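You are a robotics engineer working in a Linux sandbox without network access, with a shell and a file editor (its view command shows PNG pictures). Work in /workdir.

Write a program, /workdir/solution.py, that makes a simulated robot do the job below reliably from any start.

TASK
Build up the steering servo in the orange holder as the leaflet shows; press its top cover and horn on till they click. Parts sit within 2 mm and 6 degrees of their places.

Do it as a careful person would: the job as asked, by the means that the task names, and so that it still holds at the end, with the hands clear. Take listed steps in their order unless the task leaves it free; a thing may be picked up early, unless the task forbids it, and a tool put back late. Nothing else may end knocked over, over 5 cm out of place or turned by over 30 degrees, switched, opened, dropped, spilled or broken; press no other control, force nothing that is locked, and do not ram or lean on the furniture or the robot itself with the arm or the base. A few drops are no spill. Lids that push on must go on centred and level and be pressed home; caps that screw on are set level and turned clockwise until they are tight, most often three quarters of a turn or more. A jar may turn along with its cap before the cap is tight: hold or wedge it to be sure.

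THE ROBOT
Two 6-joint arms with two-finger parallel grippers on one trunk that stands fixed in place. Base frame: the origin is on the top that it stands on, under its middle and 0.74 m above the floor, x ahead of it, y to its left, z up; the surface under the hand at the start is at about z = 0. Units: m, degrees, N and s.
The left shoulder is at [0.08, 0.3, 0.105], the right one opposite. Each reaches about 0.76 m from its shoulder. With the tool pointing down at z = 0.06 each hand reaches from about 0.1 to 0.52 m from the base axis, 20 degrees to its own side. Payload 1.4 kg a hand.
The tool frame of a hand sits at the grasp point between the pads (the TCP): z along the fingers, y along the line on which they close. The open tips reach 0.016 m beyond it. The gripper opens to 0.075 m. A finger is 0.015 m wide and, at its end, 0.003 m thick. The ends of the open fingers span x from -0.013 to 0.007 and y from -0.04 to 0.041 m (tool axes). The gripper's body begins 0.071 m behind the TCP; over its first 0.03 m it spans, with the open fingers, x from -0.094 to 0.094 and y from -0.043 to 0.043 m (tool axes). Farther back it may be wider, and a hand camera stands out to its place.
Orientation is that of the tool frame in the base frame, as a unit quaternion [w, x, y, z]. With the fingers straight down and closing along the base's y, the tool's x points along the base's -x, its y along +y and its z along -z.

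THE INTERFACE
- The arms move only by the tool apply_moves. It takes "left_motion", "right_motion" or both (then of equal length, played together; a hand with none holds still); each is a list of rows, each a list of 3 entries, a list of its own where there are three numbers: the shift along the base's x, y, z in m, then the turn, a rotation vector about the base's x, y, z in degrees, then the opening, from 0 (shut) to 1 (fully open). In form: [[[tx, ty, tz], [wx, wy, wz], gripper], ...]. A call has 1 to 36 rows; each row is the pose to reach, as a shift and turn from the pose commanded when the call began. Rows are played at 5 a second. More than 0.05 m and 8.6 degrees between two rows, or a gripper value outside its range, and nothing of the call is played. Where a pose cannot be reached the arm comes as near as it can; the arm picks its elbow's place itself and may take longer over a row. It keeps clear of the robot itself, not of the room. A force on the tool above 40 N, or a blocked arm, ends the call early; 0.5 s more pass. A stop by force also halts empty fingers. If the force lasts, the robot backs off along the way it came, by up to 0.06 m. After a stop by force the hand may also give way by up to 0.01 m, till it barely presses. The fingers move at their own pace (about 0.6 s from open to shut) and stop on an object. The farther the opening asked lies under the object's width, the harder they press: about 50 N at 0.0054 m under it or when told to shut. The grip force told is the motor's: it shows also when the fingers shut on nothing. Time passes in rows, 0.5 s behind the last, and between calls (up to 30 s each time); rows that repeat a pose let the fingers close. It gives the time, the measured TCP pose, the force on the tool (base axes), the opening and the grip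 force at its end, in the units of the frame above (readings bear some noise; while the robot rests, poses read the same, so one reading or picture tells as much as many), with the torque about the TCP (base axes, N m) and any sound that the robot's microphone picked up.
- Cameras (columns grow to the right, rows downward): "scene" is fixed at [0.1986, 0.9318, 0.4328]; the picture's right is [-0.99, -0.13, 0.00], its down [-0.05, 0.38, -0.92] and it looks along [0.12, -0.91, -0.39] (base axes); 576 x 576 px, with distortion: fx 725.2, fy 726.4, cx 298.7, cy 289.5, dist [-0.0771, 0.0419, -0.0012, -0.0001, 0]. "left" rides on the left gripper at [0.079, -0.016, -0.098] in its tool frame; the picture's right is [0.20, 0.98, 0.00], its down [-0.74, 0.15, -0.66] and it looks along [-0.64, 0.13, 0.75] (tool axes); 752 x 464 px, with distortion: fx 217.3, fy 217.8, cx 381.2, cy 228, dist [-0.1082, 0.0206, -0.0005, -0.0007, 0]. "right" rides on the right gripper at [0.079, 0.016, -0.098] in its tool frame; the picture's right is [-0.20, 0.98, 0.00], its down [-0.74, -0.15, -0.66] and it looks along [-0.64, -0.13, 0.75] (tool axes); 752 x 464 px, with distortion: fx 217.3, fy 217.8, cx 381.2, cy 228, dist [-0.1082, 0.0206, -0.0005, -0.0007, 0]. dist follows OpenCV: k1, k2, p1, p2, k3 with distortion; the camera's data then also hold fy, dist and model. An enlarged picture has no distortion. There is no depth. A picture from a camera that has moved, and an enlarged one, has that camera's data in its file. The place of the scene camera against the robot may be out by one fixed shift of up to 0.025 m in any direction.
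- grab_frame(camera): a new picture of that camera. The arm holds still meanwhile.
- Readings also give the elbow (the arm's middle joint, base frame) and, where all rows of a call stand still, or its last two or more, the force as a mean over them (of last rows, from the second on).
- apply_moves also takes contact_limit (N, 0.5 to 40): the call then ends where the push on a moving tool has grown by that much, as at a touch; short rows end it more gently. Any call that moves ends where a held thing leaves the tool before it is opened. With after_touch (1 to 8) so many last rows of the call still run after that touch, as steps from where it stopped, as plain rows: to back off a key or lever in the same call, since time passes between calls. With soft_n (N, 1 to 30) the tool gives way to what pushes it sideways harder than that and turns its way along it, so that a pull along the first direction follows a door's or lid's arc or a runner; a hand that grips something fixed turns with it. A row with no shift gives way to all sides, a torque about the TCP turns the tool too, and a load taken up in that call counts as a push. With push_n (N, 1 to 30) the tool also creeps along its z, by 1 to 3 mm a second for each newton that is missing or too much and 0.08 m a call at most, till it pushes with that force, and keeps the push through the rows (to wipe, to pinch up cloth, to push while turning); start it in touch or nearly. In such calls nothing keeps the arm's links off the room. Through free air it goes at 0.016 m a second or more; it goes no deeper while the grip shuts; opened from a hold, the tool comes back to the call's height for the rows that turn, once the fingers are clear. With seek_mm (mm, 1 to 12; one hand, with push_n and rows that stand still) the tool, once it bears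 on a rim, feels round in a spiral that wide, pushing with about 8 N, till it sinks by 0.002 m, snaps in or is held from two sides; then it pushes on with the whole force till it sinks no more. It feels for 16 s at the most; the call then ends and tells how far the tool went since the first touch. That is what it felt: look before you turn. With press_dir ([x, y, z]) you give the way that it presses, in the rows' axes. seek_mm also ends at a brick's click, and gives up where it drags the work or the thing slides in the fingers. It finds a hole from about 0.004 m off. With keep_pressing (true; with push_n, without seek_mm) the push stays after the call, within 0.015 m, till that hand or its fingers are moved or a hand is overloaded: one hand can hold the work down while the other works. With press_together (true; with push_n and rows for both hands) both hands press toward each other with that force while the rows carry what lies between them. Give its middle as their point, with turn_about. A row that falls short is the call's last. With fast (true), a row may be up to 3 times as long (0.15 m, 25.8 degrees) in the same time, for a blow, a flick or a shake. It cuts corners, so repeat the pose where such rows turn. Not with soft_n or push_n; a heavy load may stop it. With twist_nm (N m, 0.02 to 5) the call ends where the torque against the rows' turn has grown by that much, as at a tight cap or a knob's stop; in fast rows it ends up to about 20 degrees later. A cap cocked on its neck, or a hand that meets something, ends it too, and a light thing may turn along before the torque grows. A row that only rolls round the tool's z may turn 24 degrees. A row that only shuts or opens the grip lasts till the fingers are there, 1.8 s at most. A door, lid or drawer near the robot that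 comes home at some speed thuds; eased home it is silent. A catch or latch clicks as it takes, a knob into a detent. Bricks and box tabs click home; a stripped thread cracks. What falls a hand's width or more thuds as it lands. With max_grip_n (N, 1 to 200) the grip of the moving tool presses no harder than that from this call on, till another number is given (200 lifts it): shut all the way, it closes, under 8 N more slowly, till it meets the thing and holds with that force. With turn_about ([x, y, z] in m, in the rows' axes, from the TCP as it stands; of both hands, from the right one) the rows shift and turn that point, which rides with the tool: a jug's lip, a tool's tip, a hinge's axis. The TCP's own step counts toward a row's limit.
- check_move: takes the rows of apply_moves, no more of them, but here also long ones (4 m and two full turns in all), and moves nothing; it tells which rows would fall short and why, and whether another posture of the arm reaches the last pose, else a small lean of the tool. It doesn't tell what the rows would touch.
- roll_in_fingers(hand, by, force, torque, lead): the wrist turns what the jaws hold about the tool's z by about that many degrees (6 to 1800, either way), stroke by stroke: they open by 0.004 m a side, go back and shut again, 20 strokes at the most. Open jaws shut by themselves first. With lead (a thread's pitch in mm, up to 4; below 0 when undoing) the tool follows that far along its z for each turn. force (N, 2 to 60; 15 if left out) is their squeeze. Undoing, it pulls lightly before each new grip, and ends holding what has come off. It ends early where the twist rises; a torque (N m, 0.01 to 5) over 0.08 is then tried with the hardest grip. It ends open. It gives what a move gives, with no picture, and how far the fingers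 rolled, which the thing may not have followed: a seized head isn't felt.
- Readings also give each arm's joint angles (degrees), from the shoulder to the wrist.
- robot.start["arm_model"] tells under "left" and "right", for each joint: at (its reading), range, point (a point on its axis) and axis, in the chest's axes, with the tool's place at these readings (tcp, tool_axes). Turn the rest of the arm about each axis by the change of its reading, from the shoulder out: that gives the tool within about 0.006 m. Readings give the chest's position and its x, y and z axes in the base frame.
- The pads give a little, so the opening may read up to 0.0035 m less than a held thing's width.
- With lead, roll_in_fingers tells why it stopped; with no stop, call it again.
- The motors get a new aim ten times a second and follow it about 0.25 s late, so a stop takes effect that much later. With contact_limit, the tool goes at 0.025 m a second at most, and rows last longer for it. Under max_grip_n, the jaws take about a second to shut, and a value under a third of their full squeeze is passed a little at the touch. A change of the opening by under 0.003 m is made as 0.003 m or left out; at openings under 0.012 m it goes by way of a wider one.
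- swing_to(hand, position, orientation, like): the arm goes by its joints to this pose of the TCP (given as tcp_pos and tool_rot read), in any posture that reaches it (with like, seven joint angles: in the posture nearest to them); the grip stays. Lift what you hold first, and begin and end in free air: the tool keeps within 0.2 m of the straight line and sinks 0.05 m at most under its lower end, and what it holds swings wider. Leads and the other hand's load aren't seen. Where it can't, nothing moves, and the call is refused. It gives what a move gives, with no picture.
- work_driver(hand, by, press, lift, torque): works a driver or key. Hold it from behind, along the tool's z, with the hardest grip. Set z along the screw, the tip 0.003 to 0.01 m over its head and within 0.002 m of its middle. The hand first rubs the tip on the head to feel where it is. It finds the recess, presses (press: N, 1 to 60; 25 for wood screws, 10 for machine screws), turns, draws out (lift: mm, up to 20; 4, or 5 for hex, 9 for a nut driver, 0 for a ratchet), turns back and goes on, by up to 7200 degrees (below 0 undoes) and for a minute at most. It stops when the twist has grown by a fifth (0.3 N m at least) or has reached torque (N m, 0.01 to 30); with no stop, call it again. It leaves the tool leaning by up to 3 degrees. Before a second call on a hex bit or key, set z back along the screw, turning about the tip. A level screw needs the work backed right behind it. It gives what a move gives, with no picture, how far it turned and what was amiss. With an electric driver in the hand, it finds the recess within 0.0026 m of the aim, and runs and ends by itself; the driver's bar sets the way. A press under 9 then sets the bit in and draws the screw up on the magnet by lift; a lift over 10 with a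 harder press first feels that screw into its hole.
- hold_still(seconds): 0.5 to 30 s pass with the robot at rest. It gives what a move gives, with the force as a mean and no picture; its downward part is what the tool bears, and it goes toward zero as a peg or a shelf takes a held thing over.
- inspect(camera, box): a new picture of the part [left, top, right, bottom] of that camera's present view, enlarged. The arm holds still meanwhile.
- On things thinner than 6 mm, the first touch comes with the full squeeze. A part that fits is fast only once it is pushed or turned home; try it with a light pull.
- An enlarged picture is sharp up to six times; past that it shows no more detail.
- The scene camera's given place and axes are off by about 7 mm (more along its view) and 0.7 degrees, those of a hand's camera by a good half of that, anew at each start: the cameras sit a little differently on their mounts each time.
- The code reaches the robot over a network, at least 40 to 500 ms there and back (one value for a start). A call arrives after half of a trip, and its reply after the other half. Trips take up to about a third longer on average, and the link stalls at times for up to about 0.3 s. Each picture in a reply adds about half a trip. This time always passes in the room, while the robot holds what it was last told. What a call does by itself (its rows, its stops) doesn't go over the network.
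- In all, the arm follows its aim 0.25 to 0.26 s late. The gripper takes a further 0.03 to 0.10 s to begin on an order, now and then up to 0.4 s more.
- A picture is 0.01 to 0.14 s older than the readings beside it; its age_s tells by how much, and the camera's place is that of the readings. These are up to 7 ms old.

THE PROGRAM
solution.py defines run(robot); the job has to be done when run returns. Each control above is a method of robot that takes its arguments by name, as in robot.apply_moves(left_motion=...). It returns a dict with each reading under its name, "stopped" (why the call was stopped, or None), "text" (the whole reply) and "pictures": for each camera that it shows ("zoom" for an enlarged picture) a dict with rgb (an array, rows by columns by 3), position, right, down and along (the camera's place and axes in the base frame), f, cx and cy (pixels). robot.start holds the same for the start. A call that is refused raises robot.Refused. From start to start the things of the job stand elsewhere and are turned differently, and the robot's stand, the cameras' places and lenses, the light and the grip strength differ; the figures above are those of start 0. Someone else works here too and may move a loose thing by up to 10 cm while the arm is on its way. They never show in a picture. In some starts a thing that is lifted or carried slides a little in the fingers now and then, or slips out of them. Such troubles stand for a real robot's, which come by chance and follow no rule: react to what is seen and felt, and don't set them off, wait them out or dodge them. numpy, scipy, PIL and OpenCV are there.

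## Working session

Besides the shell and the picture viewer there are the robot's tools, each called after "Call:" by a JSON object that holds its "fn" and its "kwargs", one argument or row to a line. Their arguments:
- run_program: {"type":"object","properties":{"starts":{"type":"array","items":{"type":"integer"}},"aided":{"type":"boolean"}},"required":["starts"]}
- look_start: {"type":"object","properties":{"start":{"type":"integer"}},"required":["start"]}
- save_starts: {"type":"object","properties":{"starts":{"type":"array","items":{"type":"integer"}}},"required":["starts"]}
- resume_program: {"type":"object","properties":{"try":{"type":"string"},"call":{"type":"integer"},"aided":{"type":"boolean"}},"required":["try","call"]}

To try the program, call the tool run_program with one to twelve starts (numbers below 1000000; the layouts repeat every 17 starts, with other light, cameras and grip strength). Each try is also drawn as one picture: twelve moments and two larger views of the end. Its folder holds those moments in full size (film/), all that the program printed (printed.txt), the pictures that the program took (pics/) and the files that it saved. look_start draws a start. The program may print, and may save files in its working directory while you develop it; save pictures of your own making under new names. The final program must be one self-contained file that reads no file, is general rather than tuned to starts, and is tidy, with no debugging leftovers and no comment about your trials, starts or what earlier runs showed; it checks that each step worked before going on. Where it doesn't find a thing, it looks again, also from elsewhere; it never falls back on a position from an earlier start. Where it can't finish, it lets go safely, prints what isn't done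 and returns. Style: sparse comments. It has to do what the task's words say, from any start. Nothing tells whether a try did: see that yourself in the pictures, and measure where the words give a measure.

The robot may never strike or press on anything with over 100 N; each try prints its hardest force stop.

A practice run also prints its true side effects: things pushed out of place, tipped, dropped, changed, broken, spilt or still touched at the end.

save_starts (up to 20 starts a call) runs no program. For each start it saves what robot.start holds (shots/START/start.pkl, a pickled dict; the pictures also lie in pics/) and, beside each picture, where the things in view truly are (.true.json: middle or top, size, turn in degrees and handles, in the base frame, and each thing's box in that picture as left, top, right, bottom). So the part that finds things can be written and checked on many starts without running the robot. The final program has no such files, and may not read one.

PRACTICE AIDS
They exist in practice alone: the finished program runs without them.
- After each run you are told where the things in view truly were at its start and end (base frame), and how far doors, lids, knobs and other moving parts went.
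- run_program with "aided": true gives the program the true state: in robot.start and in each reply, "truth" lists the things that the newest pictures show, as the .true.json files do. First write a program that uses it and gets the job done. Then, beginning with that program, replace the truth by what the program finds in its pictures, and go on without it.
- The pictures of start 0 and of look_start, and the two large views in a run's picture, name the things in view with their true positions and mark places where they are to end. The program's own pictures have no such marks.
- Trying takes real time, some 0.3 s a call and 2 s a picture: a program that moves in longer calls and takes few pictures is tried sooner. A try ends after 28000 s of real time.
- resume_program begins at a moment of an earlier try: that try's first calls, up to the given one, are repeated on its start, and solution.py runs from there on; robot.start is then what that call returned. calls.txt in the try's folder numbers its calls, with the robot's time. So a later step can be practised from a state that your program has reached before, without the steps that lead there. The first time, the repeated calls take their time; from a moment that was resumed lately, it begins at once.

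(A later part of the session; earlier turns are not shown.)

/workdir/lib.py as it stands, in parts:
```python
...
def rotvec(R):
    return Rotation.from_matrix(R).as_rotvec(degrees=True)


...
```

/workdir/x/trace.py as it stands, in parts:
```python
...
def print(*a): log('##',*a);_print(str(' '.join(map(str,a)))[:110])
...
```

```bash
cd /workdir && cat x/trace.py ev.py v.py build.py; sed -n 1,200p dev.py | head -150; ls; ls runs | tail -30
```

```text
import pickle,time,copy,os,sys
from PIL import Image
np.set_printoptions(precision=2,suppress=True,linewidth=170)
_print=print
LOGF=open('log.txt','w')
def log(*a): _print(*a,file=LOGF,flush=True)
def print(*a): log('##',*a);_print(str(' '.join(map(str,a)))[:110])
def xyz(T): return f'({T[0,3]:.1f},{T[1,3]:.1f},{T[2,3]:.1f} yaw {heading(T):.1f} tilt {tilt(T):.1f})'
NPIC=[0];LAST=[None]
_match=match
DEPTH=[0]
def match(shot,T,model,*a,**k):
    DEPTH[0]+=1;f=_match(shot,T,model,*a,**k);DEPTH[0]-=1
    if DEPTH[0]: return f
    if LAST[0] is None or LAST[0].shot is not shot: NPIC[0]+=1
    elif LAST[0].count*LAST[0].quality>f.count*f.quality: return f
    LAST[0]=f
    ok,jpg=cv2.imencode('.jpg',shot.rgb,[cv2.IMWRITE_JPEG_QUALITY,97]);d=dict(shot.__dict__);d.pop('ch');d['rgb']=None
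    pickle.dump(dict(shot=d,png=jpg,T=T,a=a,k=k,fit=f.T,model=[p.__dict__ for p in model]),open('f%03d.pkl'%NPIC[0],'wb'))
    return f
def shares(f): return f'f{NPIC[0]:03d} q={f.quality:.2f} n={f.count} ['+' '.join(f'{k}:{v:.2f}' for k,v in sorted(f.share.items()))+']'
def hook(cls,name,after,before=None):
    old=getattr(cls,name,None)
    if old is None: return
    def new(self,*a,**k):
        if before: before(self,*a,**k)
        try: r=old(self,*a,**k)
        except Trouble as e:
            log('  !',name,e,shares(LAST[0]) if LAST[0] else '');raise
        after(self,r,*a,**k);return r
    setattr(cls,name,new)
def nothing(*a,**k): pass
hook(Bench,'measure',lambda s,r,arm,t,*a,**k:log(f'  {arm.side[0]} {t.name} {"ok" if r else "NO"}',xyz(arm.camera@LAST[0].T),shares(LAST[0])))
hook(Job,'plan',lambda s,r,part,pose,*a,**k:log('== plan',part.name,xyz(pose),round(r[0],1),r[1].side,np.array(r[2:]),'call',s.arms[0].robot.n))
hook(Job,'gauge',lambda s,r,arm,seat:log('    at',rot([0,0,-heading(arm.pose@frame(DOWN))])@r,'tilt %.1f'%tilt(arm.pose@arm.load.held),'lag %.1f'%arm.lag,'f %.1f'%arm.force[2]))
hook(Job,'lower',lambda s,r,arm,*a:log('    lowered',r),lambda s,arm,*a:log('    lower, call',arm.robot.n))
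hook(Bench,'comb',lambda s,r,arm,part:log('    comb',r,xyz(part.pose) if r else ''),lambda s,arm,part:log('    combing',part.last,'call',arm.robot.n))
hook(Job,'check_load',lambda s,r,arm,*a,**k:log('    load',arm.load.held[:3,3],'change',twist(inv(arm.was)@arm.load.held),shares(r),'gap %.1f'%arm.gap),lambda s,arm,*a,**k:setattr(arm,'was',arm.load.held))
hook(Job,'check_seat',lambda s,r,arm,part,*a:log('    set',part.name,r))
hook(Job,'take',lambda s,r,part,*a:log('    took',part.held[:3,3],'gap %.1f'%r.gap,'call',r.robot.n))
hook(Job,'press',lambda s,r,arm:log('    pressed',arm.force,'lag %.1f'%arm.lag))
hook(Job,'set_down',lambda s,r,arm,*a:log('    set down'))
hook(Bench,'survey',lambda s,r:log('== survey',*[f'{t.name} {xyz(t.pose)}' for t in things(s) if t.pose is not None and not getattr(t,'pegged',None)]))
hook(Arm,'calibrate',lambda s,r:log('  calibrate',s.side,s.calibrated))
def called(s,r,control,**k):
    extra=[l for l in r['text'].split('\n') if not l.startswith(('time','left_','right_','chest','left joints','right joints','stops so far')) and 'f, cx and cy' not in l]
    if control=='apply_moves' and extra or r.get('heard'): log('    >> call',s.robot.n,extra,r.get(s.side+'_tcp_pos'),r.get(s.side+'_opening'))
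hook(Arm,'call',called)
class Counting:
    """Counts calls and keeps the job's state after each, for resumed tries."""
    def __init__(s,r): s.r=r;s.n=0;s.start=r.start;s.Refused=r.Refused;s.job=None;s.f=open('states.pkl','wb')
    def __getattr__(s,k):
        def call(**kw):
            if s.job is not None: pickle.dump((s.n,state(s.job)),s.f);s.f.flush()
            s.n+=1;return getattr(s.r,k)(**kw)
        return call
def things(j): return [j.holder,j.block,j.leaflet]+j.parts
def state(j):
    return dict(arms=[{k:v for k,v in a.__dict__.items() if k not in('robot','wide','load','reply')} for a in j.arms],
      loads=[a.load.name if a.load else None for a in j.arms],fitted=[p.name for p in j.fitted],
      things={t.name:{k:v for k,v in t.__dict__.items() if k in('pose','held','pegged','last')} for t in things(j)})
def restore(j,path,n):
    f=open(path,'rb')
    while True:
        k,st=pickle.load(f)
        if k==n: break
    by={t.name:t for t in things(j)}
    for a,d,l in zip(j.arms,st['arms'],st['loads']): a.__dict__.update(d);a.load=by.get(l)
    for k,d in st['things'].items(): by[k].__dict__.update(d)
    j.fitted=[by[k] for k in st['fitted']]
    if j.fitted: j.case.model=case_model(RIM-FLOOR+1)
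_init=Bench.__init__
def init(self,robot):
    robot=Counting(robot);_init(self,robot);robot.job=self
Bench.__init__=init
import sys,re,glob
import numpy as np
run=sys.argv[1]
for d in sorted(glob.glob(f'runs/{run}_start*'),key=lambda s:int(s.split('start')[1])):
    print('=====',d.split('/')[-1]);part='';last=''
    for l in open(d+'/log.txt'):
        l=l.rstrip()
        if l.startswith('== plan'): part=l[8:].split(' (')[0]
        show=l.startswith('##') or '>> call' in l and 'snap' not in l
        m=re.search(r'change \[([^\]]*)\].* q=([\d.]+)',l)
        if m:
            v=np.array(m.group(1).split(),float)
            show=np.abs(v[:3]).max()>1.5 or np.abs(v[3:5]).max()>5 or float(m.group(2))<.7
        if show and l!=last: print(f'{part[:6]:6}',re.sub(r' +',' ',l)[:170]);last=l
from dev import *
import sys
P=[];o={}
for a in sys.argv[1:]:
    if '=' in a: k,v=a.split('=');o[k]=eval(v)
    elif '_' in a: run=a
    else: P.append(f'runs/{run}/f{int(a):03d}.pkl')
fits(P,**o)
import sys,glob
parts=sorted(glob.glob('/workdir/src/*.py'))
src=''.join(open(p).read() for p in parts)
open('/workdir/lib.py','w').write(src)
if len(sys.argv)>1:
    for a in sys.argv[1:]:
        if a!='final': src+='\n\n'+(open(a).read() if a.endswith('.py') else a)+'\n'
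    open('/workdir/solution.py','w').write(src.rstrip('\n')+'\n')
from lib import *
from util import *
import json,glob,pickle
np.set_printoptions(precision=2,suppress=True,linewidth=170)
def loadpic(path):
    d=json.load(open(path[:-4]+'.json'));d['rgb']=np.array(Image.open(path).convert('RGB'));return d
def draw(shot,T,model,crop=True,S=1,im=None,gamma=.7):
    if im is None:
        im=(255*(shot.rgb/255.)**gamma).astype(np.uint8)
        im=cv2.resize(im,None,fx=S,fy=S,interpolation=cv2.INTER_CUBIC)
    outs=seek_edges(shot,T,model,3)
    for o in outs:
        for uv,off,w in zip(o['uv'],o['off'],o['w']):
            c=(0,255,255) if abs(off)<1.5 and w>.1 else (255,0,255)
            cv2.circle(im,tuple(np.round(((uv+.5)*S-.5)*16).astype(int).tolist()),12,c,-1,cv2.LINE_AA,4)
    for p in shot.hidden: cv2.polylines(im,[np.int32(np.clip(p*S,-5e3,5e3))],True,(255,255,0))
    if crop and outs:
        uv=np.concatenate([o['uv'] for o in outs])*S;a=np.maximum(uv.min(0)-15*S,0).astype(int);b=(uv.max(0)+15*S).astype(int)
        im=im[a[1]:b[1],a[0]:b[0]]
    return im
def fitsize(im,n):
    s=n/max(im.shape[:2]);return cv2.resize(im,None,fx=s,fy=s,interpolation=cv2.INTER_AREA if s<1 else cv2.INTER_CUBIC)
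def label(im,t):
    im=np.ascontiguousarray(im);cv2.putText(im,t,(3,14),0,.45,(255,255,255),1,cv2.LINE_AA);return im
from scipy.spatial import cKDTree
def bundle(views,mk,dims,free,reaches=(6,4,3,2,2),sig=3,ps=(3,3,3,3,3,3)):
    dims=dict(dims);d0=np.array([dims[k] for k in free]);Ts=[T for s,T in views];T0=list(Ts)
    for reach in reaches:
        n=len(free);Js=[];offs=[];ws=[];names=[]
        M=mk(dims);Ms=[mk({**dims,k:dims[k]+.01}) for k in free]
        for v,(s,_) in enumerate(views):
            T=Ts[v]
            for o in seek_edges(s,T,M,reach):
                k=M.index(o['piece']);P=M[k].P
                if M[k].loop: idx=cKDTree((P+np.roll(P,-1,0))/2).query(o['X'])[1];a,b,t=idx,(idx+1)%len(P),.5
                else:
                    i,_=s.hull(T,P);A=P[i];E=np.roll(A,-1,0)-A
                    tt=np.clip(((o['X'][:,None]-A)*E).sum(2)/((E*E).sum(1)+1e-12),0,1);j=norm(A+E*tt[...,None]-o['X'][:,None],axis=2).argmin(1)
                    a,b,t=i[j],np.roll(i,-1)[j],tt[np.arange(len(j)),j][:,None]
                J=np.zeros((len(o['X']),n+6*len(views)))
                for i,m in enumerate(Ms):
                    D=m[k].P-P;J[:,i]=((s.project(T,o['X']+D[a]*(1-t)+D[b]*t)-o['uv'])*o['N']).sum(1)/.01
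                for i,d in enumerate(np.eye(6)*.01): J[:,n+6*v+i]=((s.project(nudge(T,d),o['X'])-o['uv'])*o['N']).sum(1)/.01
                Js.append(J);offs.append(o['off']);ws.append(o['w']);names+= [o['piece'].name or str(k)]*len(J)
        J=np.concatenate(Js);off=np.concatenate(offs);w0=np.concatenate(ws);x=np.zeros(J.shape[1]);names=np.array(names)
        pr=np.r_[np.full(n,1/sig**2),np.tile(np.array(ps,float)**-2,len(views))];e=np.r_[np.array([dims[k] for k in free])-d0,np.concatenate([twist(inv(a)@b) for a,b in zip(T0,Ts)])]
        for c in np.geomspace(reach,max(reach/4,.6),8):
            w=w0/(1+((off-J@x)/c)**2)**2/c**2;H=J.T@(J*w[:,None])+np.diag(pr);x=np.linalg.solve(H,J.T@(w*off)-pr*e)
        for i,k in enumerate(free): dims[k]+=x[i]
        Ts=[nudge(T,x[n+6*v:n+6*v+6]) for v,T in enumerate(Ts)]
    sd=np.sqrt(np.diag(np.linalg.inv(H)))
    print(' '.join(f'{k}={dims[k]:.2f}({sd[i]:.2f})' for i,k in enumerate(free)))
    r=off-J@x
    print(' '.join(f'{k}:{np.mean((abs(r[names==k])<1.2)&(w0[names==k]>.1)):.2f}/{np.median(abs(r[names==k])):.2f}' for k in np.unique(names)))
    return dims,Ts
def loadfit(path):
    d=pickle.load(open(path,'rb'));s=Shot.__new__(Shot);s.__dict__.update(d['shot']);s.rgb=cv2.imdecode(d['png'],1)
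    r, g, b = cv2.split(cv2.GaussianBlur(s.rgb.astype(np.float32), (0, 0), 0.7));t = r + g + b + 30
    s.ch = np.dstack([np.log(t), (r - g) / t, (g - b) / t]);d['shot']=s
    M=[]
    for m in d['model']:
        p=Piece.__new__(Piece);p.glossy=False;p.__dict__.update(m);M.append(p)
    d['model']=M
    return d
def fits(paths,name='a',cols=3,n=450,gamma=.6,S=2):
    ims=[]
    for p in paths:
        d=loadfit(p);ims.append(label(fitsize(draw(d['shot'],d['fit'],d['model'],S=S,gamma=gamma),n),p.split('/')[1][4:]+' '+p[-8:-4]))
    sheet(ims,name,cols,1)
import re
def index(runs):
    """(path, part, kind, q) of every logged fit"""
    out=[]
    for d in sorted(sum((glob.glob(f'runs/{r}_start*') for r in runs),[])):
        part=None;L=open(d+'/log.txt').read().split('\n')
        for i,l in enumerate(L):
            if l.startswith('== plan'): part=l[8:].split(' (')[0]
            m=re.search(r' f(\d+) q=([\d.]+)',l)
            if not m or l.startswith('  !'): continue
            if l.startswith('    load'): name,kind=part,'held'
            else:
                name=re.match(r'  [lr] (.*?) (ok|NO)',l).group(1);kind='seated' if L[i+1].startswith('    set '+name) else 'free'
            out.append((f'{d}/f{int(m.group(1)):03d}.pkl',name,kind,float(m.group(2))))
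    return out
b1.py
b10.py
b11.py
b12.py
b13.py
b14.py
b2.py
b3.py
b4.py
b5.py
b6.py
b7.py
b8.py
b9.py
blockT.pkl
build.py
dev.py
ev.py
explib.py
gearviews.pkl
kin.py
lib.py
m1.py
obs.pkl
pics
probe.pkl
runs
shots
solution.py
src
src_v1
src_v2
start0
t1.py
t2.py
t3.py
t4.py
t5.py
t6.py
t7.py
t8.py
t9.py
tr.py
util.py
v.py
vis.py
x
017_start1
017_start2
017_start3
017_start4
018_start1
018_start10
018_start11
018_start12
018_start2
018_start3
018_start4
018_start5
018_start6
018_start7
018_start8
018_start9
019_start3
020_start11
021_start12
021_start13
021_start14
021_start15
021_start16
021_start17
021_start18
021_start19
021_start3
021_start4
021_start6
021_start9
```

```bash
cd /workdir && python3 ev.py 021 | cut -c1-260 | head -120
```

```text
===== 021_start3
case    load [ 0.21 -0.26 41.8 ] change [-1.56 0.17 -2.6 0.07 3.72 0.22] f023 q=0.89 n=151 [body:0.97 foot:0.87 motor:0.83 pins:0.58] gap 31.6
brass   load [ 1.6 -0.21 13.98] change [-0.63 0.92 -0.9 1.54 0.66 4.46] f086 q=0.59 n=50 [bore:0.80 teeth:0.48] gap 21.8
black   load [ 0.72 0.07 13.06] change [ 0.38 -0.67 2.28 -0.73 1.04 -0.01] f096 q=0.90 n=72 [bore:1.00 teeth:0.85] gap 21.8
ball b  load [ 2.47 0.11 14.07] change [-0.06 -0.12 -1.82 -0.68 -0.32 -1.49] f133 q=0.78 n=111 [inner:0.62 outer:0.98 race:0.62] gap 15.0
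ball b  load [ 2.41 0.1 14.25] change [ 0.11 -0.08 0.05 -0.05 -0.25 -0.04] f148 q=0.65 n=95 [inner:0.64 outer:0.66 race:0.61] gap 15.0
horn   ## The servo is built.
===== 021_start4
black   >> call 165 ['stopped in row 4 (left hand): the held thing left the tool; the commanded pose is now the measured one'] [0.5677, 0.3174, 0.092] 0.0056
black  ## the black gear slipped out of the fingers
black  ## cannot find the black gear
black  ## Not done: black gear, output gear, ball bearing, top cover, dust seal, horn
===== 021_start6
ball b  load [ 2.21 -0.08 11.86] change [-0.09 0.3 -0.16 -0.11 0.1 -0.35] f098 q=0.61 n=94 [inner:0.58 outer:0.57 race:0.85] gap 15.0
ball b ## cannot make out the ball bearing in the fingers
ball b  load [ 1.95 -0.06 12.2 ] change [-0.09 0.39 -0.15 0.13 -0.03 -0.07] f107 q=0.59 n=83 [inner:0.67 outer:0.49 race:0.65] gap 15.0
ball b  load [ 2.12 -0.07 11.99] change [ 0.05 -0.25 0.1 -0.13 -0.05 -0.29] f109 q=0.67 n=97 [inner:0.58 outer:0.70 race:0.83] gap 15.0
ball b ## cannot make out the ball bearing in the fingers
ball b  load [ 1.92 -0.06 12.23] change [-0.07 0.29 -0.1 0.09 -0.04 0.12] f118 q=0.61 n=86 [inner:0.60 outer:0.60 race:0.67] gap 15.0
ball b  load [ 2.08 -0.08 12.03] change [ 0.07 -0.24 0.09 -0.08 0.15 -0.18] f120 q=0.61 n=91 [inner:0.58 outer:0.57 race:0.83] gap 15.0
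ball b ## cannot make out the ball bearing in the fingers
ball b  load [ 1.82 -0.03 12.39] change [-0.12 0.4 -0.17 0.08 -0.09 -0.01] f129 q=0.64 n=88 [inner:0.67 outer:0.62 race:0.63] gap 15.0
ball b  load [ 1.92 -0.06 12.25] change [ 0.06 -0.16 0.07 -0.03 0.01 -0.1 ] f131 q=0.65 n=95 [inner:0.64 outer:0.62 race:0.80] gap 15.0
ball b ## cannot make out the ball bearing in the fingers
ball b  load [ 1.67 -0.01 12.6 ] change [-0.13 0.38 -0.17 0.14 0.02 -0.11] f140 q=0.63 n=86 [inner:0.67 outer:0.61 race:0.61] gap 15.0
ball b  load [ 2.07 -0.07 12.06] change [ 0.18 -0.6 0.25 -0.07 -0.05 -0.02] f142 q=0.61 n=93 [inner:0.60 outer:0.55 race:0.87] gap 15.0
ball b ## cannot make out the ball bearing in the fingers
ball b  load [ 2. -0.01 12.14] change [-0.07 0.08 -0.03 -0.04 0.02 0.02] f150 q=0.60 n=83 [inner:0.64 outer:0.57 race:0.61] gap 15.0
ball b  load [ 2.09 -0.07 12.03] change [ 0.08 -0.11 0.04 0.01 -0.03 0.1 ] f152 q=0.55 n=85 [inner:0.47 outer:0.55 race:0.83] gap 15.0
ball b ## cannot make out the ball bearing in the fingers
ball b  load [ 2.09 -0.05 12.02] change [-0.02 -0.02 0.01 -0.01 -0.19 -0.17] f163 q=0.58 n=82 [inner:0.60 outer:0.54 race:0.65] gap 15.0
ball b  load [ 2.19 -0.09 11.88] change [ 0.07 -0.15 0.07 -0.14 0.21 -0.03] f165 q=0.64 n=97 [inner:0.64 outer:0.57 race:0.85] gap 15.0
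ball b ## cannot make out the ball bearing in the fingers
ball b  load [ 2.03 -0.04 12.1 ] change [-0.1 0.24 -0.1 0.14 -0.15 0.23] f174 q=0.68 n=92 [inner:0.71 outer:0.65 race:0.65] gap 15.0
ball b  load [ 2.36 -0.12 11.66] change [ 0.17 -0.49 0.2 -0.06 -0. -0. ] f176 q=0.61 n=92 [inner:0.56 outer:0.61 race:0.81] gap 15.0
ball b ## cannot make out the ball bearing in the fingers
ball b ## Not done: ball bearing, top cover, dust seal, horn
===== 021_start9
ball b  load [ 2.88 0.07 13.76] change [-0.43 0.01 -0.3 -0.33 -0.33 -0.51] f112 q=0.54 n=73 [inner:0.43 outer:0.61 race:0.70] gap 14.9
top co  load [ 9.05 -0.18 25.75] change [ 1.54 0.11 0.46 0.32 -0.77 0.93] f136 q=0.63 n=139 [body:0.45 bore:0.86 inner:0.28 outer:0.89] gap 31.4
dust s  load [ 1.94 0.37 13.63] change [ 0.53 -0.18 0.31 -0.42 0.09 -0.44] f159 q=0.69 n=61 [lip:0.64 rim:0.71] gap 15.0
horn   ## The servo is built.
===== 021_start12
output  load [ 3.32 -0.53 13.79] change [ 1.96 0.39 -1.26 -0.25 -0.38 0.23] f085 q=0.57 n=41 [bore:0.69 teeth:0.52] gap 21.1
output  load [ 1.47 0.07 11.72] change [-1.88 -0.47 2.08 0.33 0.66 0.33] f087 q=0.72 n=55 [bore:0.54 teeth:0.80] gap 21.1
horn   ## The servo is built.
===== 021_start13
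ball b  load [ 2.68 0.02 13.69] change [ 0.39 -0.56 0.6 -0.61 -0.58 -0.1 ] f105 q=0.66 n=91 [inner:0.43 outer:0.98 race:0.27] gap 15.1
ball b  load [ 2.31 0.01 14.05] change [-0.26 0.38 -0.3 0.16 -0.24 0.57] f115 q=0.58 n=93 [inner:0.37 outer:0.76 race:0.58] gap 15.1
top co ## the top cover is out of reach
top co ## Not done: top cover, dust seal, horn
===== 021_start14
case    load [ 1.53 0.04 41.84] change [ 1.06 0.02 -2.47 0. -1.86 0.02] f014 q=0.95 n=196 [body:0.99 foot:0.86 motor:1.00 pins:0.77] gap 31.7
case    load [-0.38 0.09 44.57] change [ 1.82 0.06 -2.79 0.02 -2.95 -0.03] f025 q=0.79 n=174 [body:0.95 foot:0.03 motor:1.00 pins:0.77] gap 31.7
black   load [ 2.76 -0.7 13.63] change [-1.16 -0.84 1.43 -2.05 0.55 -0.2 ] f069 q=0.61 n=66 [bore:0.72 teeth:0.56] gap 22.0
black   load [ 1.59 0.49 14.59] change [ 1.04 1.35 -0.88 -2.13 -5.69 -0.13] f071 q=0.70 n=91 [bore:0.72 teeth:0.69] gap 22.0
black   load [ 2.18 0.29 13.6 ] change [-0.48 -0.35 1. -1.26 0.33 -0.1 ] f080 q=0.65 n=87 [bore:0.53 teeth:0.69] gap 22.0
ball b  load [ 1.49 0.08 13.56] change [0.09 0.05 0.16 0.01 0.4 0.19] f121 q=0.62 n=112 [inner:0.59 outer:0.61 race:0.75] gap 14.9
horn   ## The servo is built.
===== 021_start15
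dust s  load [ 3.08 -0.16 12.71] change [ 0.15 -1.08 1.06 -0.15 -0.01 0.43] f130 q=0.68 n=70 [lip:0.65 rim:0.69] gap 15.2
horn   ## The servo is built.
===== 021_start16
top co ## the top cover does not click
top co  load [-0.42 0.27 26.15] change [-1.63 0.16 0.11 0.06 4.18 -0.1 ] f149 q=0.86 n=201 [body:0.68 bore:0.73 inner:0.88 outer:1.00] gap 31.3
top co ## the top cover does not click
top co ## the left arm did not get through
top co ## Not done: top cover, dust seal, horn
===== 021_start17
top co  load [ 6.24 -0.11 26.36] change [ 0.23 0.01 0.18 -0.05 -0.1 0.05] f123 q=0.68 n=156 [body:0.43 bore:0.75 inner:0.82 outer:0.86] gap 31.4
dust s  load [ 2.06 -0.03 11.91] change [ 1.2 -0.25 1.69 -0.66 -0.3 0.39] f132 q=0.97 n=112 [lip:0.95 rim:0.98] gap 15.0
horn   ## The servo is built.
===== 021_start18
black   load [ 4.2 -0.14 18.19] change [ 0.36 -0.55 -2.93 0.28 -0.96 1.58] f067 q=0.83 n=68 [bore:1.00 teeth:0.75] gap 21.7
output  >> call 187 ['stopped in row 5 (left hand): the held thing left the tool; the commanded pose is now the measured one'] [0.4683, 0.255, 0.1298] 0.0
output ## the output gear slipped out of the fingers
output ## cannot find the output gear
output ## Not done: output gear, ball bearing, top cover, dust seal, horn
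===== 021_start19
ball b  load [ 0.66 -0.17 13.55] change [ 0.23 0.04 0.12 0.55 -0.67 1.04] f108 q=0.63 n=89 [inner:0.66 outer:0.60 race:0.63] gap 14.8
horn   ## The servo is built.
```

```bash
cd /workdir && awk '/== plan top cover/{f=1} f' runs/021_start16/log.txt | cut -c1-200 | head -70; echo; grep -n "== " runs/021_start13/log.txt | cut -c1-400 | tail -8; grep "== survey" runs/021_start13/log.txt runs/021_start6/log.txt runs/021_start16/log.txt
```

```text
== plan top cover (136.2,-70.5,0.0 yaw -145.8 tilt 0.0) 33.2 left [34.2  0. ] call 252
  l top cover ok (140.4,-75.5,2.5 yaw -144.8 tilt 0.1) f114 q=0.98 n=194 [body:0.97 bore:0.89 inner:1.00 outer:1.00]
  l top cover ok (140.2,-74.5,1.8 yaw -144.7 tilt 0.1) f115 q=0.94 n=295 [body:0.88 bore:0.96 inner:1.00 outer:1.00]
  l top cover ok (139.6,-74.3,0.3 yaw -144.7 tilt 0.2) f116 q=0.93 n=292 [body:0.87 bore:0.96 inner:1.00 outer:1.00]
  l top cover ok (139.6,-74.3,0.3 yaw -144.8 tilt 0.2) f117 q=0.89 n=281 [body:0.78 bore:0.97 inner:1.00 outer:1.00]
    took [ 2.06  0.   26.87] gap 31.3 call 264
    load [ 2.57  0.13 26.41] change [ 0.51 -0.13  0.47 -0.01 -0.39 -0.08] f118 q=0.95 n=224 [body:0.86 bore:0.93 inner:1.00 outer:1.00] gap 31.3
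  l holder ok (236.6,26.3,-3.4 yaw -136.1 tilt 0.6) f119 q=0.95 n=277 [frame:0.99 plate:0.99 rim:0.71 screws:0.94]
    load [ 2.52  0.04 26.48] change [-0.05  0.08 -0.07  0.02  0.05 -0.26] f120 q=0.85 n=199 [body:0.62 bore:0.72 inner:1.00 outer:1.00] gap 31.3
  l holder ok (236.7,25.9,-0.1 yaw -136.2 tilt 0.7) f121 q=0.94 n=363 [frame:0.99 plate:0.99 rim:0.64 screws:0.95]
    at [1.06 0.47 8.27] tilt 0.6 lag -0.8 f 0.9
  l holder ok (236.2,26.0,-0.1 yaw -136.4 tilt 0.4) f122 q=0.95 n=358 [frame:1.00 plate:0.99 rim:0.67 screws:0.98]
    at [ 0.87 -1.27  1.94] tilt 0.5 lag 1.2 f 0.1
  l holder ok (237.5,26.4,-0.1 yaw -136.1 tilt 0.4) f123 q=0.93 n=342 [frame:0.97 plate:0.99 rim:0.63 screws:0.95]
    at [ 0.71 -0.14 -0.39] tilt 0.6 lag 0.7 f -0.7
  l holder ok (236.6,26.2,0.1 yaw -136.3 tilt 0.3) f124 q=0.94 n=356 [frame:1.00 plate:0.98 rim:0.65 screws:0.95]
    at [ 1.07  0.41 -0.61] tilt 0.8 lag 0.3 f -0.1
  l holder ok (237.2,26.3,-0.2 yaw -136.2 tilt 0.4) f125 q=0.94 n=354 [frame:0.98 plate:0.98 rim:0.66 screws:0.98]
    at [-0.59  0.14  1.45] tilt 0.2 lag 1.6 f -0.2
    lower, call 278
  l holder ok (237.2,26.6,0.1 yaw -136.0 tilt 0.2) f126 q=0.93 n=338 [frame:0.95 plate:0.99 rim:0.64 screws:0.95]
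    at [-0.99 -0.27 33.15] tilt 0.1 lag -0.1 f 1.2
  l holder ok (237.2,26.7,0.1 yaw -136.0 tilt 0.3) f127 q=0.93 n=334 [frame:0.93 plate:0.99 rim:0.63 screws:1.00]
    at [-0.9   0.74 26.42] tilt 0.1 lag 0.2 f 0.8
  l holder ok (237.0,26.4,-0.1 yaw -136.2 tilt 0.2) f128 q=0.93 n=326 [frame:0.95 plate:0.99 rim:0.59 screws:0.95]
    at [-0.9  -0.45 20.45] tilt 0.2 lag 1.2 f -0.2
  l holder ok (237.5,26.5,-0.1 yaw -136.1 tilt 0.2) f129 q=0.94 n=325 [frame:0.99 plate:0.98 rim:0.59 screws:1.00]
    at [ 0.19  0.34 13.51] tilt 0.3 lag 1.3 f 1.4
  l holder ok (236.6,26.1,-0.0 yaw -136.1 tilt 0.0) f130 q=0.95 n=321 [frame:1.00 plate:0.99 rim:0.58 screws:1.00]
    at [ 0.16 -0.79  6.44] tilt 0.3 lag 1.2 f 0.0
  l holder ok (237.0,26.5,0.1 yaw -136.2 tilt 0.2) f131 q=0.94 n=308 [frame:0.99 plate:0.98 rim:0.57 screws:1.00]
    at [-0.8  -0.61  2.63] tilt 0.5 lag 4.4 f 3.0
  l holder ok (237.6,26.9,-0.1 yaw -136.1 tilt 0.3) f132 q=0.94 n=305 [frame:0.99 plate:0.99 rim:0.57 screws:1.00]
    at [-0.86 -0.58  2.67] tilt 1.1 lag 9.8 f 5.9
    load [ 2.4   0.11 26.44] change [-0.12 -0.07  0.04 -0.11  0.18  0.04] f133 q=0.84 n=195 [body:0.66 bore:0.72 inner:0.88 outer:1.00] gap 31.3
    lowered True
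  ! press the top cover does not click f133 q=0.84 n=195 [body:0.66 bore:0.72 inner:0.88 outer:1.00]
## the top cover does not click
    >> call 311 ['heard: snap'] [0.2442, 0.0241, 0.1352] 0.0313
    load [ 1.36  0.36 26.27] change [-1.04 -0.25  0.17 -0.76  2.92  0.61] f134 q=0.88 n=205 [body:0.77 bore:0.67 inner:0.89 outer:1.00] gap 31.3
  l holder ok (237.9,26.6,0.7 yaw -135.9 tilt 0.4) f135 q=0.95 n=270 [frame:1.00 plate:1.00 rim:0.66 screws:0.94]
    load [ 1.38  0.25 26.3 ] change [ 0.02  0.1  -0.03  0.15 -0.04 -0.09] f136 q=0.87 n=200 [body:0.73 bore:0.72 inner:0.89 outer:1.00] gap 31.3
  l holder ok (236.5,26.4,-0.4 yaw -136.1 tilt 0.4) f137 q=0.95 n=356 [frame:1.00 plate:0.99 rim:0.66 screws:0.98]
    at [1.4  1.93 5.67] tilt 0.8 lag -3.7 f -0.8
  l holder ok (235.6,25.3,0.2 yaw -136.4 tilt 0.3) f138 q=0.94 n=350 [frame:1.00 plate:0.98 rim:0.64 screws:0.93]
    at [3.2  0.27 0.03] tilt 0.5 lag -3.6 f -1.6
  l holder ok (237.1,26.3,-0.2 yaw -136.3 tilt 0.2) f139 q=0.94 n=343 [frame:1.00 plate:0.99 rim:0.62 screws:0.93]
    at [ 0.66 -0.25  1.22] tilt 0.1 lag -2.5 f -2.0
  l holder ok (237.3,26.7,0.2 yaw -136.2 tilt 0.2) f140 q=0.93 n=336 [frame:1.00 plate:0.98 rim:0.60 screws:0.93]
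    at [-0.01  0.37  0.15] tilt 0.2 lag -2.5 f -1.0
    lower, call 323
  l holder ok (236.6,26.3,0.1 yaw -136.1 tilt 0.2) f141 q=0.94 n=334 [frame:1.00 plate:0.99 rim:0.61 screws:0.93]
    at [-0.34  0.15 34.51] tilt 0.2 lag -1.6 f -0.4
  l holder ok (237.4,26.2,0.0 yaw -136.2 tilt 0.2) f142 q=0.93 n=321 [frame:0.94 plate:0.99 rim:0.61 screws:0.95]
    at [-0.21  0.26 27.32] tilt 0.2 lag -2.7 f -1.6
  l holder ok (236.9,26.5,-0.2 yaw -136.1 tilt 0.2) f143 q=0.93 n=313 [frame:0.95 plate:0.98 rim:0.60 screws:0.95]
    at [-0.13 -0.49 21.13] tilt 0.3 lag -2.0 f -1.8
  l holder ok (237.4,26.6,0.3 yaw -136.2 tilt 0.2) f144 q=0.93 n=302 [frame:0.95 plate:0.99 rim:0.57 screws:1.00]
    at [-0.95 -0.51 14.99] tilt 0.4 lag -1.5 f -1.1
  l holder ok (237.0,26.6,0.3 yaw -136.1 tilt 0.3) f145 q=0.92 n=293 [frame:0.92 plate:0.97 rim:0.57 screws:1.00]
    at [-0.99 -0.4   7.51] tilt 0.5 lag -2.9 f -1.0
  l holder ok (237.6,26.7,0.6 yaw -136.0 tilt 0.6) f146 q=0.96 n=329 [frame:0.93 plate:0.98 rim:0.91 screws:1.00]
    at [-0.9  -0.48  1.63] tilt 0.7 lag -1.5 f -0.9
  l holder ok (237.2,26.5,0.1 yaw -136.1 tilt 0.5) f147 q=0.96 n=330 [frame:0.92 plate:0.97 rim:0.96 screws:1.00]
    at [-0.82 -0.46  1.47] tilt 1.0 lag 2.9 f 3.1
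    load [ 1.21  0.44 26.35] change [-0.17 -0.18 -0.06 -0.36  0.21 -0.16] f148 q=0.85 n=196 [body:0.66 bore:0.76 inner:0.89 outer:1.00] gap 31.3
    lowered True
  ! press the top cover does not click f148 q=0.85 n=196 [body:0.66 bore:0.76 inner:0.89 outer:1.00]
## the top cover does not click
    load [-0.42  0.27 26.15] change [-1.63  0.16  0.11  0.06  4.18 -0.1 ] f149 q=0.86 n=201 [body:0.68 bore:0.73 inner:0.88 outer:1.00] gap 31.3

203:== plan top cover (502.8,155.0,0.0 yaw 63.6 tilt 0.0) -217.3 right [63.62  8.  ] call 259
206:== plan top cover (502.8,155.0,0.0 yaw 63.6 tilt 0.0) -217.3 right [63.62  8.  ] call 260
209:== plan top cover (502.8,155.0,0.0 yaw 63.6 tilt 0.0) -217.3 right [63.62  8.  ] call 260
212:== plan top cover (502.8,155.0,0.0 yaw 63.6 tilt 0.0) -217.3 right [63.62  8.  ] call 260
215:== plan top cover (502.8,155.0,0.0 yaw 63.6 tilt 0.0) -217.3 right [63.62  8.  ] call 260
218:== plan top cover (502.8,155.0,0.0 yaw 63.6 tilt 0.0) -217.3 right [63.62  8.  ] call 260
221:== plan top cover (502.8,155.0,0.0 yaw 63.6 tilt 0.0) -217.3 right [63.62  8.  ] call 260
224:== plan top cover (502.8,155.0,0.0 yaw 63.6 tilt 0.0) -217.3 right [63.62  8.  ] call 260
runs/021_start13/log.txt:== survey holder (380.2,166.4,0.0 yaw -134.4 tilt 0.0) peg block (530.2,343.9,0.0 yaw -124.9 tilt 0.0) leaflet (553.0,-30.0,0.0 yaw -139.0 tilt 0.0) case (169.5,177.7,0.0 yaw -168.4 tilt 0.0) top cover (502.8,155.0,0.0 yaw 63.6 tilt 0.0) horn (193.8,-9.1,0.0 yaw 38.6 tilt 0.0)
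runs/021_start6/log.txt:== survey holder (387.3,172.4,0.0 yaw -133.5 tilt 0.0) peg block (549.5,349.4,0.0 yaw -97.4 tilt 0.0) leaflet (469.0,-60.0,0.0 yaw -126.0 tilt 0.0) case (131.5,-10.4,0.0 yaw -45.6 tilt 0.0) top cover (417.9,80.9,0.0 yaw 30.0 tilt 0.0) horn (278.1,-0.3,0.0 yaw 14.8 tilt 0.0)
runs/021_start16/log.txt:== survey holder (237.1,26.4,0.0 yaw -136.2 tilt 0.0) peg block (370.7,199.5,-0.0 yaw -129.0 tilt 0.0) leaflet (454.0,-30.0,0.0 yaw -144.0 tilt 0.0) case (190.7,141.4,0.0 yaw 73.4 tilt 0.0) top cover (136.2,-70.5,0.0 yaw -145.8 tilt 0.0) horn (252.2,-252.5,-0.0 yaw 20.7 tilt 0.0)
```

```bash
cd /workdir && ls runs/021_start16 | head -5; ls runs/021_start16/ | grep -v '^f[0-9]'; ls runs/021_start16/film; tail -5 runs/021_start16/calls.txt; cat runs/021_start16/printed.txt | tail -20; cat x/hop.py; cat util.py
```

```text
calls.txt
f001.pkl
f002.pkl
f003.pkl
f004.pkl
calls.txt
film
film.png
log.txt
pics
printed.txt
solution.py
states.pkl
00_0s.png
01_35s.png
02_61s.png
03_96s.png
04_125s.png
05_179s.png
06_229s.png
07_318s.png
08_393s.png
09_538s.png
10_631s.png
11_705s.png
631 697.8 s apply_moves
632 699.2 s apply_moves
633 700.8 s apply_moves
634 702.1 s apply_moves
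635 705.2 s apply_moves
the top cover does not click
the top cover does not click
the top cover does not click
the top cover does not click
the top cover does not click
the top cover does not click
the top cover does not click
the left arm did not get through
Not done: top cover, dust seal, horn
def run(robot):
    
    st=pickle.load(open('/workdir/shots/11/start.pkl','rb'));now=robot.start;robot.start=st
    job=Job(robot);restore(job,'/workdir/runs/018_start11/states.pkl',208)
    arm=job.arms[0];part=arm.load;_print(part.name)
    seat=job.seat(part)
    def g():
        job.sight(arm,job.holder,doubt=FIXED);return (arm.pose@part.held)[:3,3]-seat[:3,3]
    base=arm.true(arm.joints(arm.aim));rng=np.random.default_rng(1)
    for amp,n in ((0,5),(.6,5),(1.2,5),(.6,10)):
        out=[]
        for k in range(7):
            d=np.r_[rng.normal(0,1,2),0];T=shifted(base,d)
            q=arm.solve(T);up=arm.solve(raised(T,8))-q;back=up+amp*np.where(up<-.01,-1,1)
            arm.play([arm.links(q+back*t)[2] for t in np.r_[1,np.linspace(1,0,n)]])
            a=g()-d;r1=arm.pose[:3,3]
            arm.step((0,0,-5),pace=2);b=g()-d
            out.append(np.r_[a,b-a])
        out=np.array(out);_print(amp,n,'mean',out.mean(0),'sd',out.std(0))
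    _print(up)
import numpy as np, pickle, cv2
from PIL import Image
def sheet(ims,name,cols=2,gamma=0.7,scale=1):
    h=max(i.shape[0] for i in ims);w=max(i.shape[1] for i in ims)
    rows=(len(ims)+cols-1)//cols
    W=np.zeros((rows*h,cols*w,3),np.uint8)
    for j,i in enumerate(ims):
        if i.ndim==2: i=np.dstack([i]*3)
        W[j//cols*h:j//cols*h+i.shape[0],j%cols*w:j%cols*w+i.shape[1]]=(255*(i/255.)**gamma)
    if scale!=1: W=cv2.resize(W,None,fx=scale,fy=scale,interpolation=cv2.INTER_AREA if scale<1 else cv2.INTER_CUBIC)
    Image.fromarray(W).save('/workdir/pics/'+name+'.png')
```

```bash
cd /workdir && cat > tmp_st.py <<'E'
from dev import *
import sys
def states(path):
    f=open(path,'rb');out={}
    while True:
        try: k,st=pickle.load(f)
        except EOFError: break
        out[k]=st
    return out
if __name__=='__main__':
    S=states(f'runs/{sys.argv[1]}/states.pkl');i=int(sys.argv[4]) if len(sys.argv)>4 else 0
    calls=open(f'runs/{sys.argv[1]}/calls.txt').read().split('\n')
    for k in range(int(sys.argv[2]),int(sys.argv[3])):
        a=S[k]['arms'][i];print(k,a['read'][:3,3],'aim',a['aim'][:3,3],'rot',rotvec(a['read'][:3,:3]@a['aim'][:3,:3].T),'F',a['force'],'gap %.1f'%a['gap'],a['clicked'])
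E
mv tmp_st.py st.py; python3 st.py 021_start16 288 316; grep -h "pressed" runs/021_*/log.txt runs/018_*/log.txt | head -50
```

```text
288 [246.1  20.3  81.1] aim [246.12  20.91  79.92] rot [-0.13 -0.19 -0.09] F [-0.4 -0.1  0. ] gap 31.3 False
289 [245.3  19.8  77.3] aim [245.88  21.03  72.9 ] rot [-0.27 -0.13 -0.2 ] F [-0.4 -1.1  3. ] gap 31.3 False
290 [245.3  19.8  77.3] aim [245.88  21.03  72.9 ] rot [-0.27 -0.13 -0.2 ] F [-0.4 -1.1  3. ] gap 31.3 False
291 [245.7  20.5  77.3] aim [246.13  21.96  67.54] rot [-0.85 -0.23 -0.21] F [-0.4 -1.   5.9] gap 31.3 False
292 [245.7  20.5  77.3] aim [246.13  21.96  67.54] rot [-0.85 -0.23 -0.21] F [-0.4 -1.   5.9] gap 31.3 False
293 [245.7  20.5  77.3] aim [246.13  21.96  67.54] rot [-0.85 -0.23 -0.21] F [-0.4 -1.   5.9] gap 31.3 False
294 [245.6  20.3  77.2] aim [246.17  21.92  64.53] rot [-0.9  -0.12 -0.1 ] F [-0.4 -0.4  7.3] gap 31.3 False
295 [245.1  20.   76.3] aim [246.21  21.87  61.52] rot [-0.9  -0.12 -0.1 ] F [ 2.1 -0.5  8.7] gap 31.3 False
296 [244.7  20.   76.3] aim [246.25  21.83  58.51] rot [-1.43 -0.33 -0.21] F [ 0.6  0.3 10.1] gap 31.3 False
297 [244.9  20.1  76.2] aim [246.29  21.78  55.5 ] rot [-1.49 -0.48 -0.1 ] F [-0.4  1.1 12.5] gap 31.3 False
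298 [244.5  20.   75.9] aim [246.33  21.74  52.49] rot [-1.6  -0.52 -0.21] F [-0.5  1.2 13.8] gap 31.3 False
299 [244.6  20.1  75.8] aim [246.37  21.69  49.48] rot [-1.81 -0.61 -0.21] F [-0.8  1.  15.4] gap 31.3 False
300 [244.6  20.   75.7] aim [246.41  21.65  46.47] rot [-1.98 -0.8  -0.21] F [-0.1  1.5 17.5] gap 31.3 False
301 [244.4  19.9  75.7] aim [246.45  21.61  43.45] rot [-2.34 -0.82 -0.21] F [-0.3  2.6 19.1] gap 31.3 False
302 [244.6  19.9  75.5] aim [246.48  21.56  40.44] rot [-2.39 -0.71 -0.22] F [-1.   1.2 19.4] gap 31.3 False
303 [244.3  19.1  75. ] aim [246.52  21.52  37.43] rot [-2.66 -0.95 -0.32] F [-0.7  2.7 20.4] gap 31.3 False
304 [243.9  18.8  74.7] aim [246.56  21.47  34.41] rot [-2.92 -0.93 -0.33] F [-1.9  3.2 23.3] gap 31.3 False
305 [244.   18.9  74.5] aim [246.6   21.43  31.4 ] rot [-3.26 -0.7  -0.45] F [-2.5  3.8 25.2] gap 31.3 False
306 [243.7  18.8  73.6] aim [246.64  21.39  28.38] rot [-3.36 -0.74 -0.45] F [-0.9  4.3 25.4] gap 31.3 False
307 [243.3  18.9  71.7] aim [246.68  21.34  25.37] rot [-3.45 -0.52 -0.35] F [-1.   3.6 26.4] gap 31.3 False
308 [242.9  19.2  70.7] aim [246.72  21.3   22.35] rot [-3.45 -0.52 -0.35] F [-1.3  5.6 27.1] gap 31.3 False
309 [241.9  19.6  69.6] aim [246.76  21.26  19.34] rot [-3.49 -0.42 -0.35] F [-0.8  5.  28.4] gap 31.3 False
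310 [241.8  19.7  69.3] aim [246.8   21.21  16.32] rot [-3.53 -0.31 -0.46] F [-0.5  6.9 31. ] gap 31.3 False
311 [244.2  24.1 135.2] aim [245.14  23.06 139.85] rot [ 0.53  0.33 -0.09] F [-0.5  0.7 -2.6] gap 31.3 True
312 [244.2  24.1 135.2] aim [245.14  23.06 139.85] rot [ 0.53  0.33 -0.09] F [-0.5  0.7 -2.6] gap 31.3 True
313 [244.4  23.9 134.2] aim [245.32  22.42 139.27] rot [1.18 0.1  0.2 ] F [ 2.1 -2.1  0.3] gap 31.3 True
314 [244.4  23.9 134.2] aim [245.32  22.42 139.27] rot [1.18 0.1  0.2 ] F [ 2.1 -2.1  0.3] gap 31.3 True
315 [245.8  24.  123.7] aim [246.57  22.02 127.39] rot [ 0.88 -0.04  0.07] F [-0.3 -0.5 -0.8] gap 31.3 False
    pressed [ 0.5  1.8 16.3] lag 24.2
    pressed [-2.3  1.3 17.2] lag 30.4
    pressed [ 0.   0.5 13.7] lag 23.4
    pressed [-4.7 -4.1 14.8] lag 41.0
    pressed [-0.2 -0.8 12.7] lag 20.7
    pressed [-1.7  1.4 13.5] lag 26.2
    pressed [-3.1 -0.2 15.8] lag 27.8
    pressed [-2.4  0.5 15.6] lag 28.1
    pressed [ 0.5  1.7 13. ] lag 18.8
    pressed [-0.7  1.7 15.7] lag 22.9
    pressed [ 0.1  0.8 14.7] lag 23.7
    pressed [-1.4  2.4 15.1] lag 27.8
    pressed [-3.8 -1.1 19.6] lag 34.7
    pressed [-0.4  0.7 14.5] lag 29.8
    pressed [-1.7  0.  16.3] lag 26.6
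    pressed [-1.   1.2 14.5] lag 25.3
    pressed [-3.5 -0.6 14.4] lag 25.0
    pressed [-2.6  0.1 15.2] lag 27.5
    pressed [ 0.3  0.3 13.5] lag 19.8
    pressed [-0.8  4.4 15.5] lag 24.6
    pressed [ 0.2 -0.4 10.7] lag 20.1
    pressed [-2.6  0.1 16.2] lag 30.3
    pressed [-0.9  0.8 12.1] lag 15.0
    pressed [-0.7 -2.  14.5] lag 20.7
    pressed [-0.5  1.1 14.5] lag 21.0
    pressed [-2.   0.6 14.2] lag 25.2
    pressed [-2.2 -1.6 14. ] lag 24.3
    pressed [-0.8  0.3 11.7] lag 21.1
    pressed [-2.4  0.6 16.4] lag 33.1
    pressed [ 1.5  1.8 11.7] lag 22.2
    pressed [-0.9 -0.1 13. ] lag 22.4
    pressed [-6.3 -0.8 16.2] lag 27.2
    pressed [-0.5  0.  12.3] lag 19.4
    pressed [-3.5  5.7 15. ] lag 22.1
```

View /workdir/runs/021_start16/film.png

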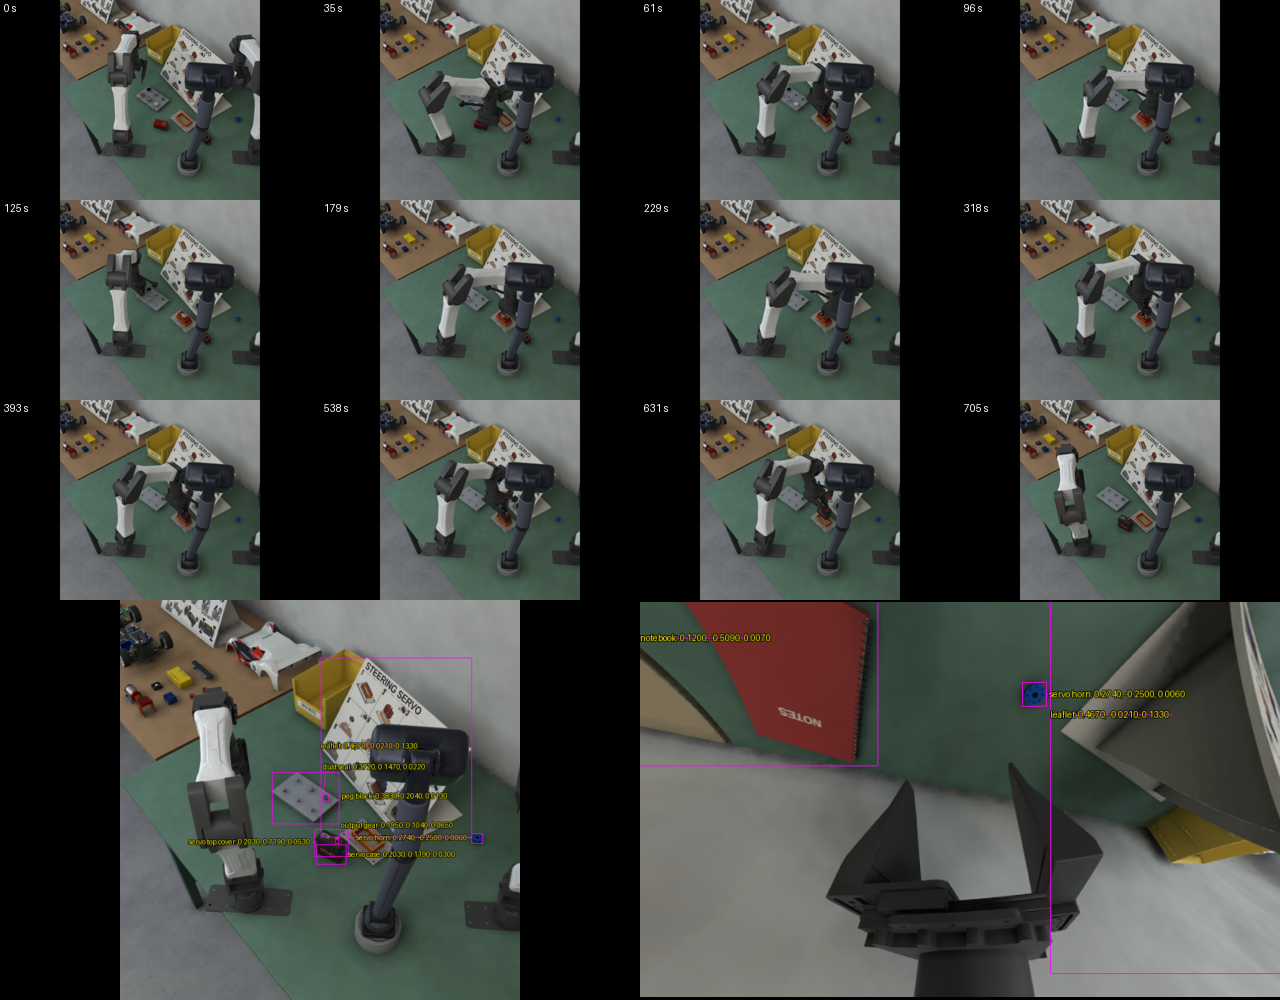

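```bash
cd /workdir && awk '/== plan ball/{f=1} f' runs/021_start6/log.txt | cut -c1-170 | grep -v "holder ok" | head -34; python3 v.py 021_start6 93 95 96 98 106 107 n=400
```

```text
== plan ball bearing (579.7,335.7,20.0 yaw -97.5 tilt 0.0) 27.4 left [ 3.93 32.  ] call 203
  l peg block ok (553.1,337.1,0.4 yaw -97.5 tilt 0.1) f092 q=0.97 n=179 [slab:0.97]
  l ball bearing ok (580.8,333.7,19.3 yaw -97.3 tilt 0.3) f093 q=0.80 n=123 [inner:0.75 outer:0.98 race:0.43]
  l ball bearing ok (580.4,333.7,19.9 yaw -96.6 tilt 0.1) f094 q=0.78 n=144 [inner:0.78 outer:0.79 race:0.77]
  l ball bearing ok (580.2,333.8,20.1 yaw -96.6 tilt 0.1) f095 q=0.82 n=153 [inner:0.84 outer:0.78 race:0.85]
    took [ 2.2   0.   13.09] gap 15.0 call 215
    load [ 2.39 -0.12 11.56] change [ 0.29 -0.94  1.2  -0.29  0.55  0.19] f096 q=0.76 n=112 [inner:0.69 outer:0.77 race:0.94] gap 15.0
    load [ 2.21 -0.08 11.86] change [-0.09  0.3  -0.16 -0.11  0.1  -0.35] f098 q=0.61 n=94 [inner:0.58 outer:0.57 race:0.85] gap 15.0
    at [0.03 0.38 8.77] tilt 0.6 lag -0.2 f 0.6
    at [1.2  0.81 2.58] tilt 0.2 lag 2.2 f 1.1
    at [ 0.74 -0.12 -0.14] tilt 0.2 lag 1.9 f 1.0
    at [-0.4  -0.45  0.98] tilt 0.3 lag 3.1 f -0.3
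    lower, call 227
    at [-0.7  -0.67 13.36] tilt 0.3 lag 3.2 f 0.0
    at [-0.83 -0.69  6.9 ] tilt 0.3 lag 3.6 f -0.2
    at [-0.93 -0.5   5.19] tilt 0.5 lag 8.2 f 5.3
  ! check_load cannot make out the ball bearing in the fingers f106 q=0.47 n=71 [inner:0.38 outer:0.49 race:0.67]
  ! lower cannot make out the ball bearing in the fingers f106 q=0.47 n=71 [inner:0.38 outer:0.49 race:0.67]
## cannot make out the ball bearing in the fingers
    load [ 1.95 -0.06 12.2 ] change [-0.09  0.39 -0.15  0.13 -0.03 -0.07] f107 q=0.59 n=83 [inner:0.67 outer:0.49 race:0.65] gap 15.0
    load [ 2.12 -0.07 11.99] change [ 0.05 -0.25  0.1  -0.13 -0.05 -0.29] f109 q=0.67 n=97 [inner:0.58 outer:0.70 race:0.83] gap 15.0
    at [-0.13  1.06 10.28] tilt 0.0 lag 1.0 f -0.4
    at [1.75 1.2  1.54] tilt 0.2 lag 2.5 f 0.4
    at [ 0.21 -1.19 -0.63] tilt 0.2 lag 1.8 f 0.7
    at [ 0.26 -0.08  0.49] tilt 0.3 lag 2.5 f 0.9
    lower, call 247
    at [ 0.    0.21 12.58] tilt 0.2 lag 2.1 f -0.5
    at [-0.02 -0.19  7.14] tilt 0.3 lag 3.7 f 0.6
    at [-0.08 -0.28  5.36] tilt 0.2 lag 7.3 f 4.0
  ! check_load cannot make out the ball bearing in the fingers f117 q=0.45 n=67 [inner:0.44 outer:0.40 race:0.61]
  ! lower cannot make out the ball bearing in the fingers f117 q=0.45 n=67 [inner:0.44 outer:0.40 race:0.61]
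## cannot make out the ball bearing in the fingers
    load [ 1.92 -0.06 12.23] change [-0.07  0.29 -0.1   0.09 -0.04  0.12] f118 q=0.61 n=86 [inner:0.60 outer:0.60 race:0.67] gap 15.0
    load [ 2.08 -0.08 12.03] change [ 0.07 -0.24  0.09 -0.08  0.15 -0.18] f120 q=0.61 n=91 [inner:0.58 outer:0.57 race:0.83] gap 15.0
```

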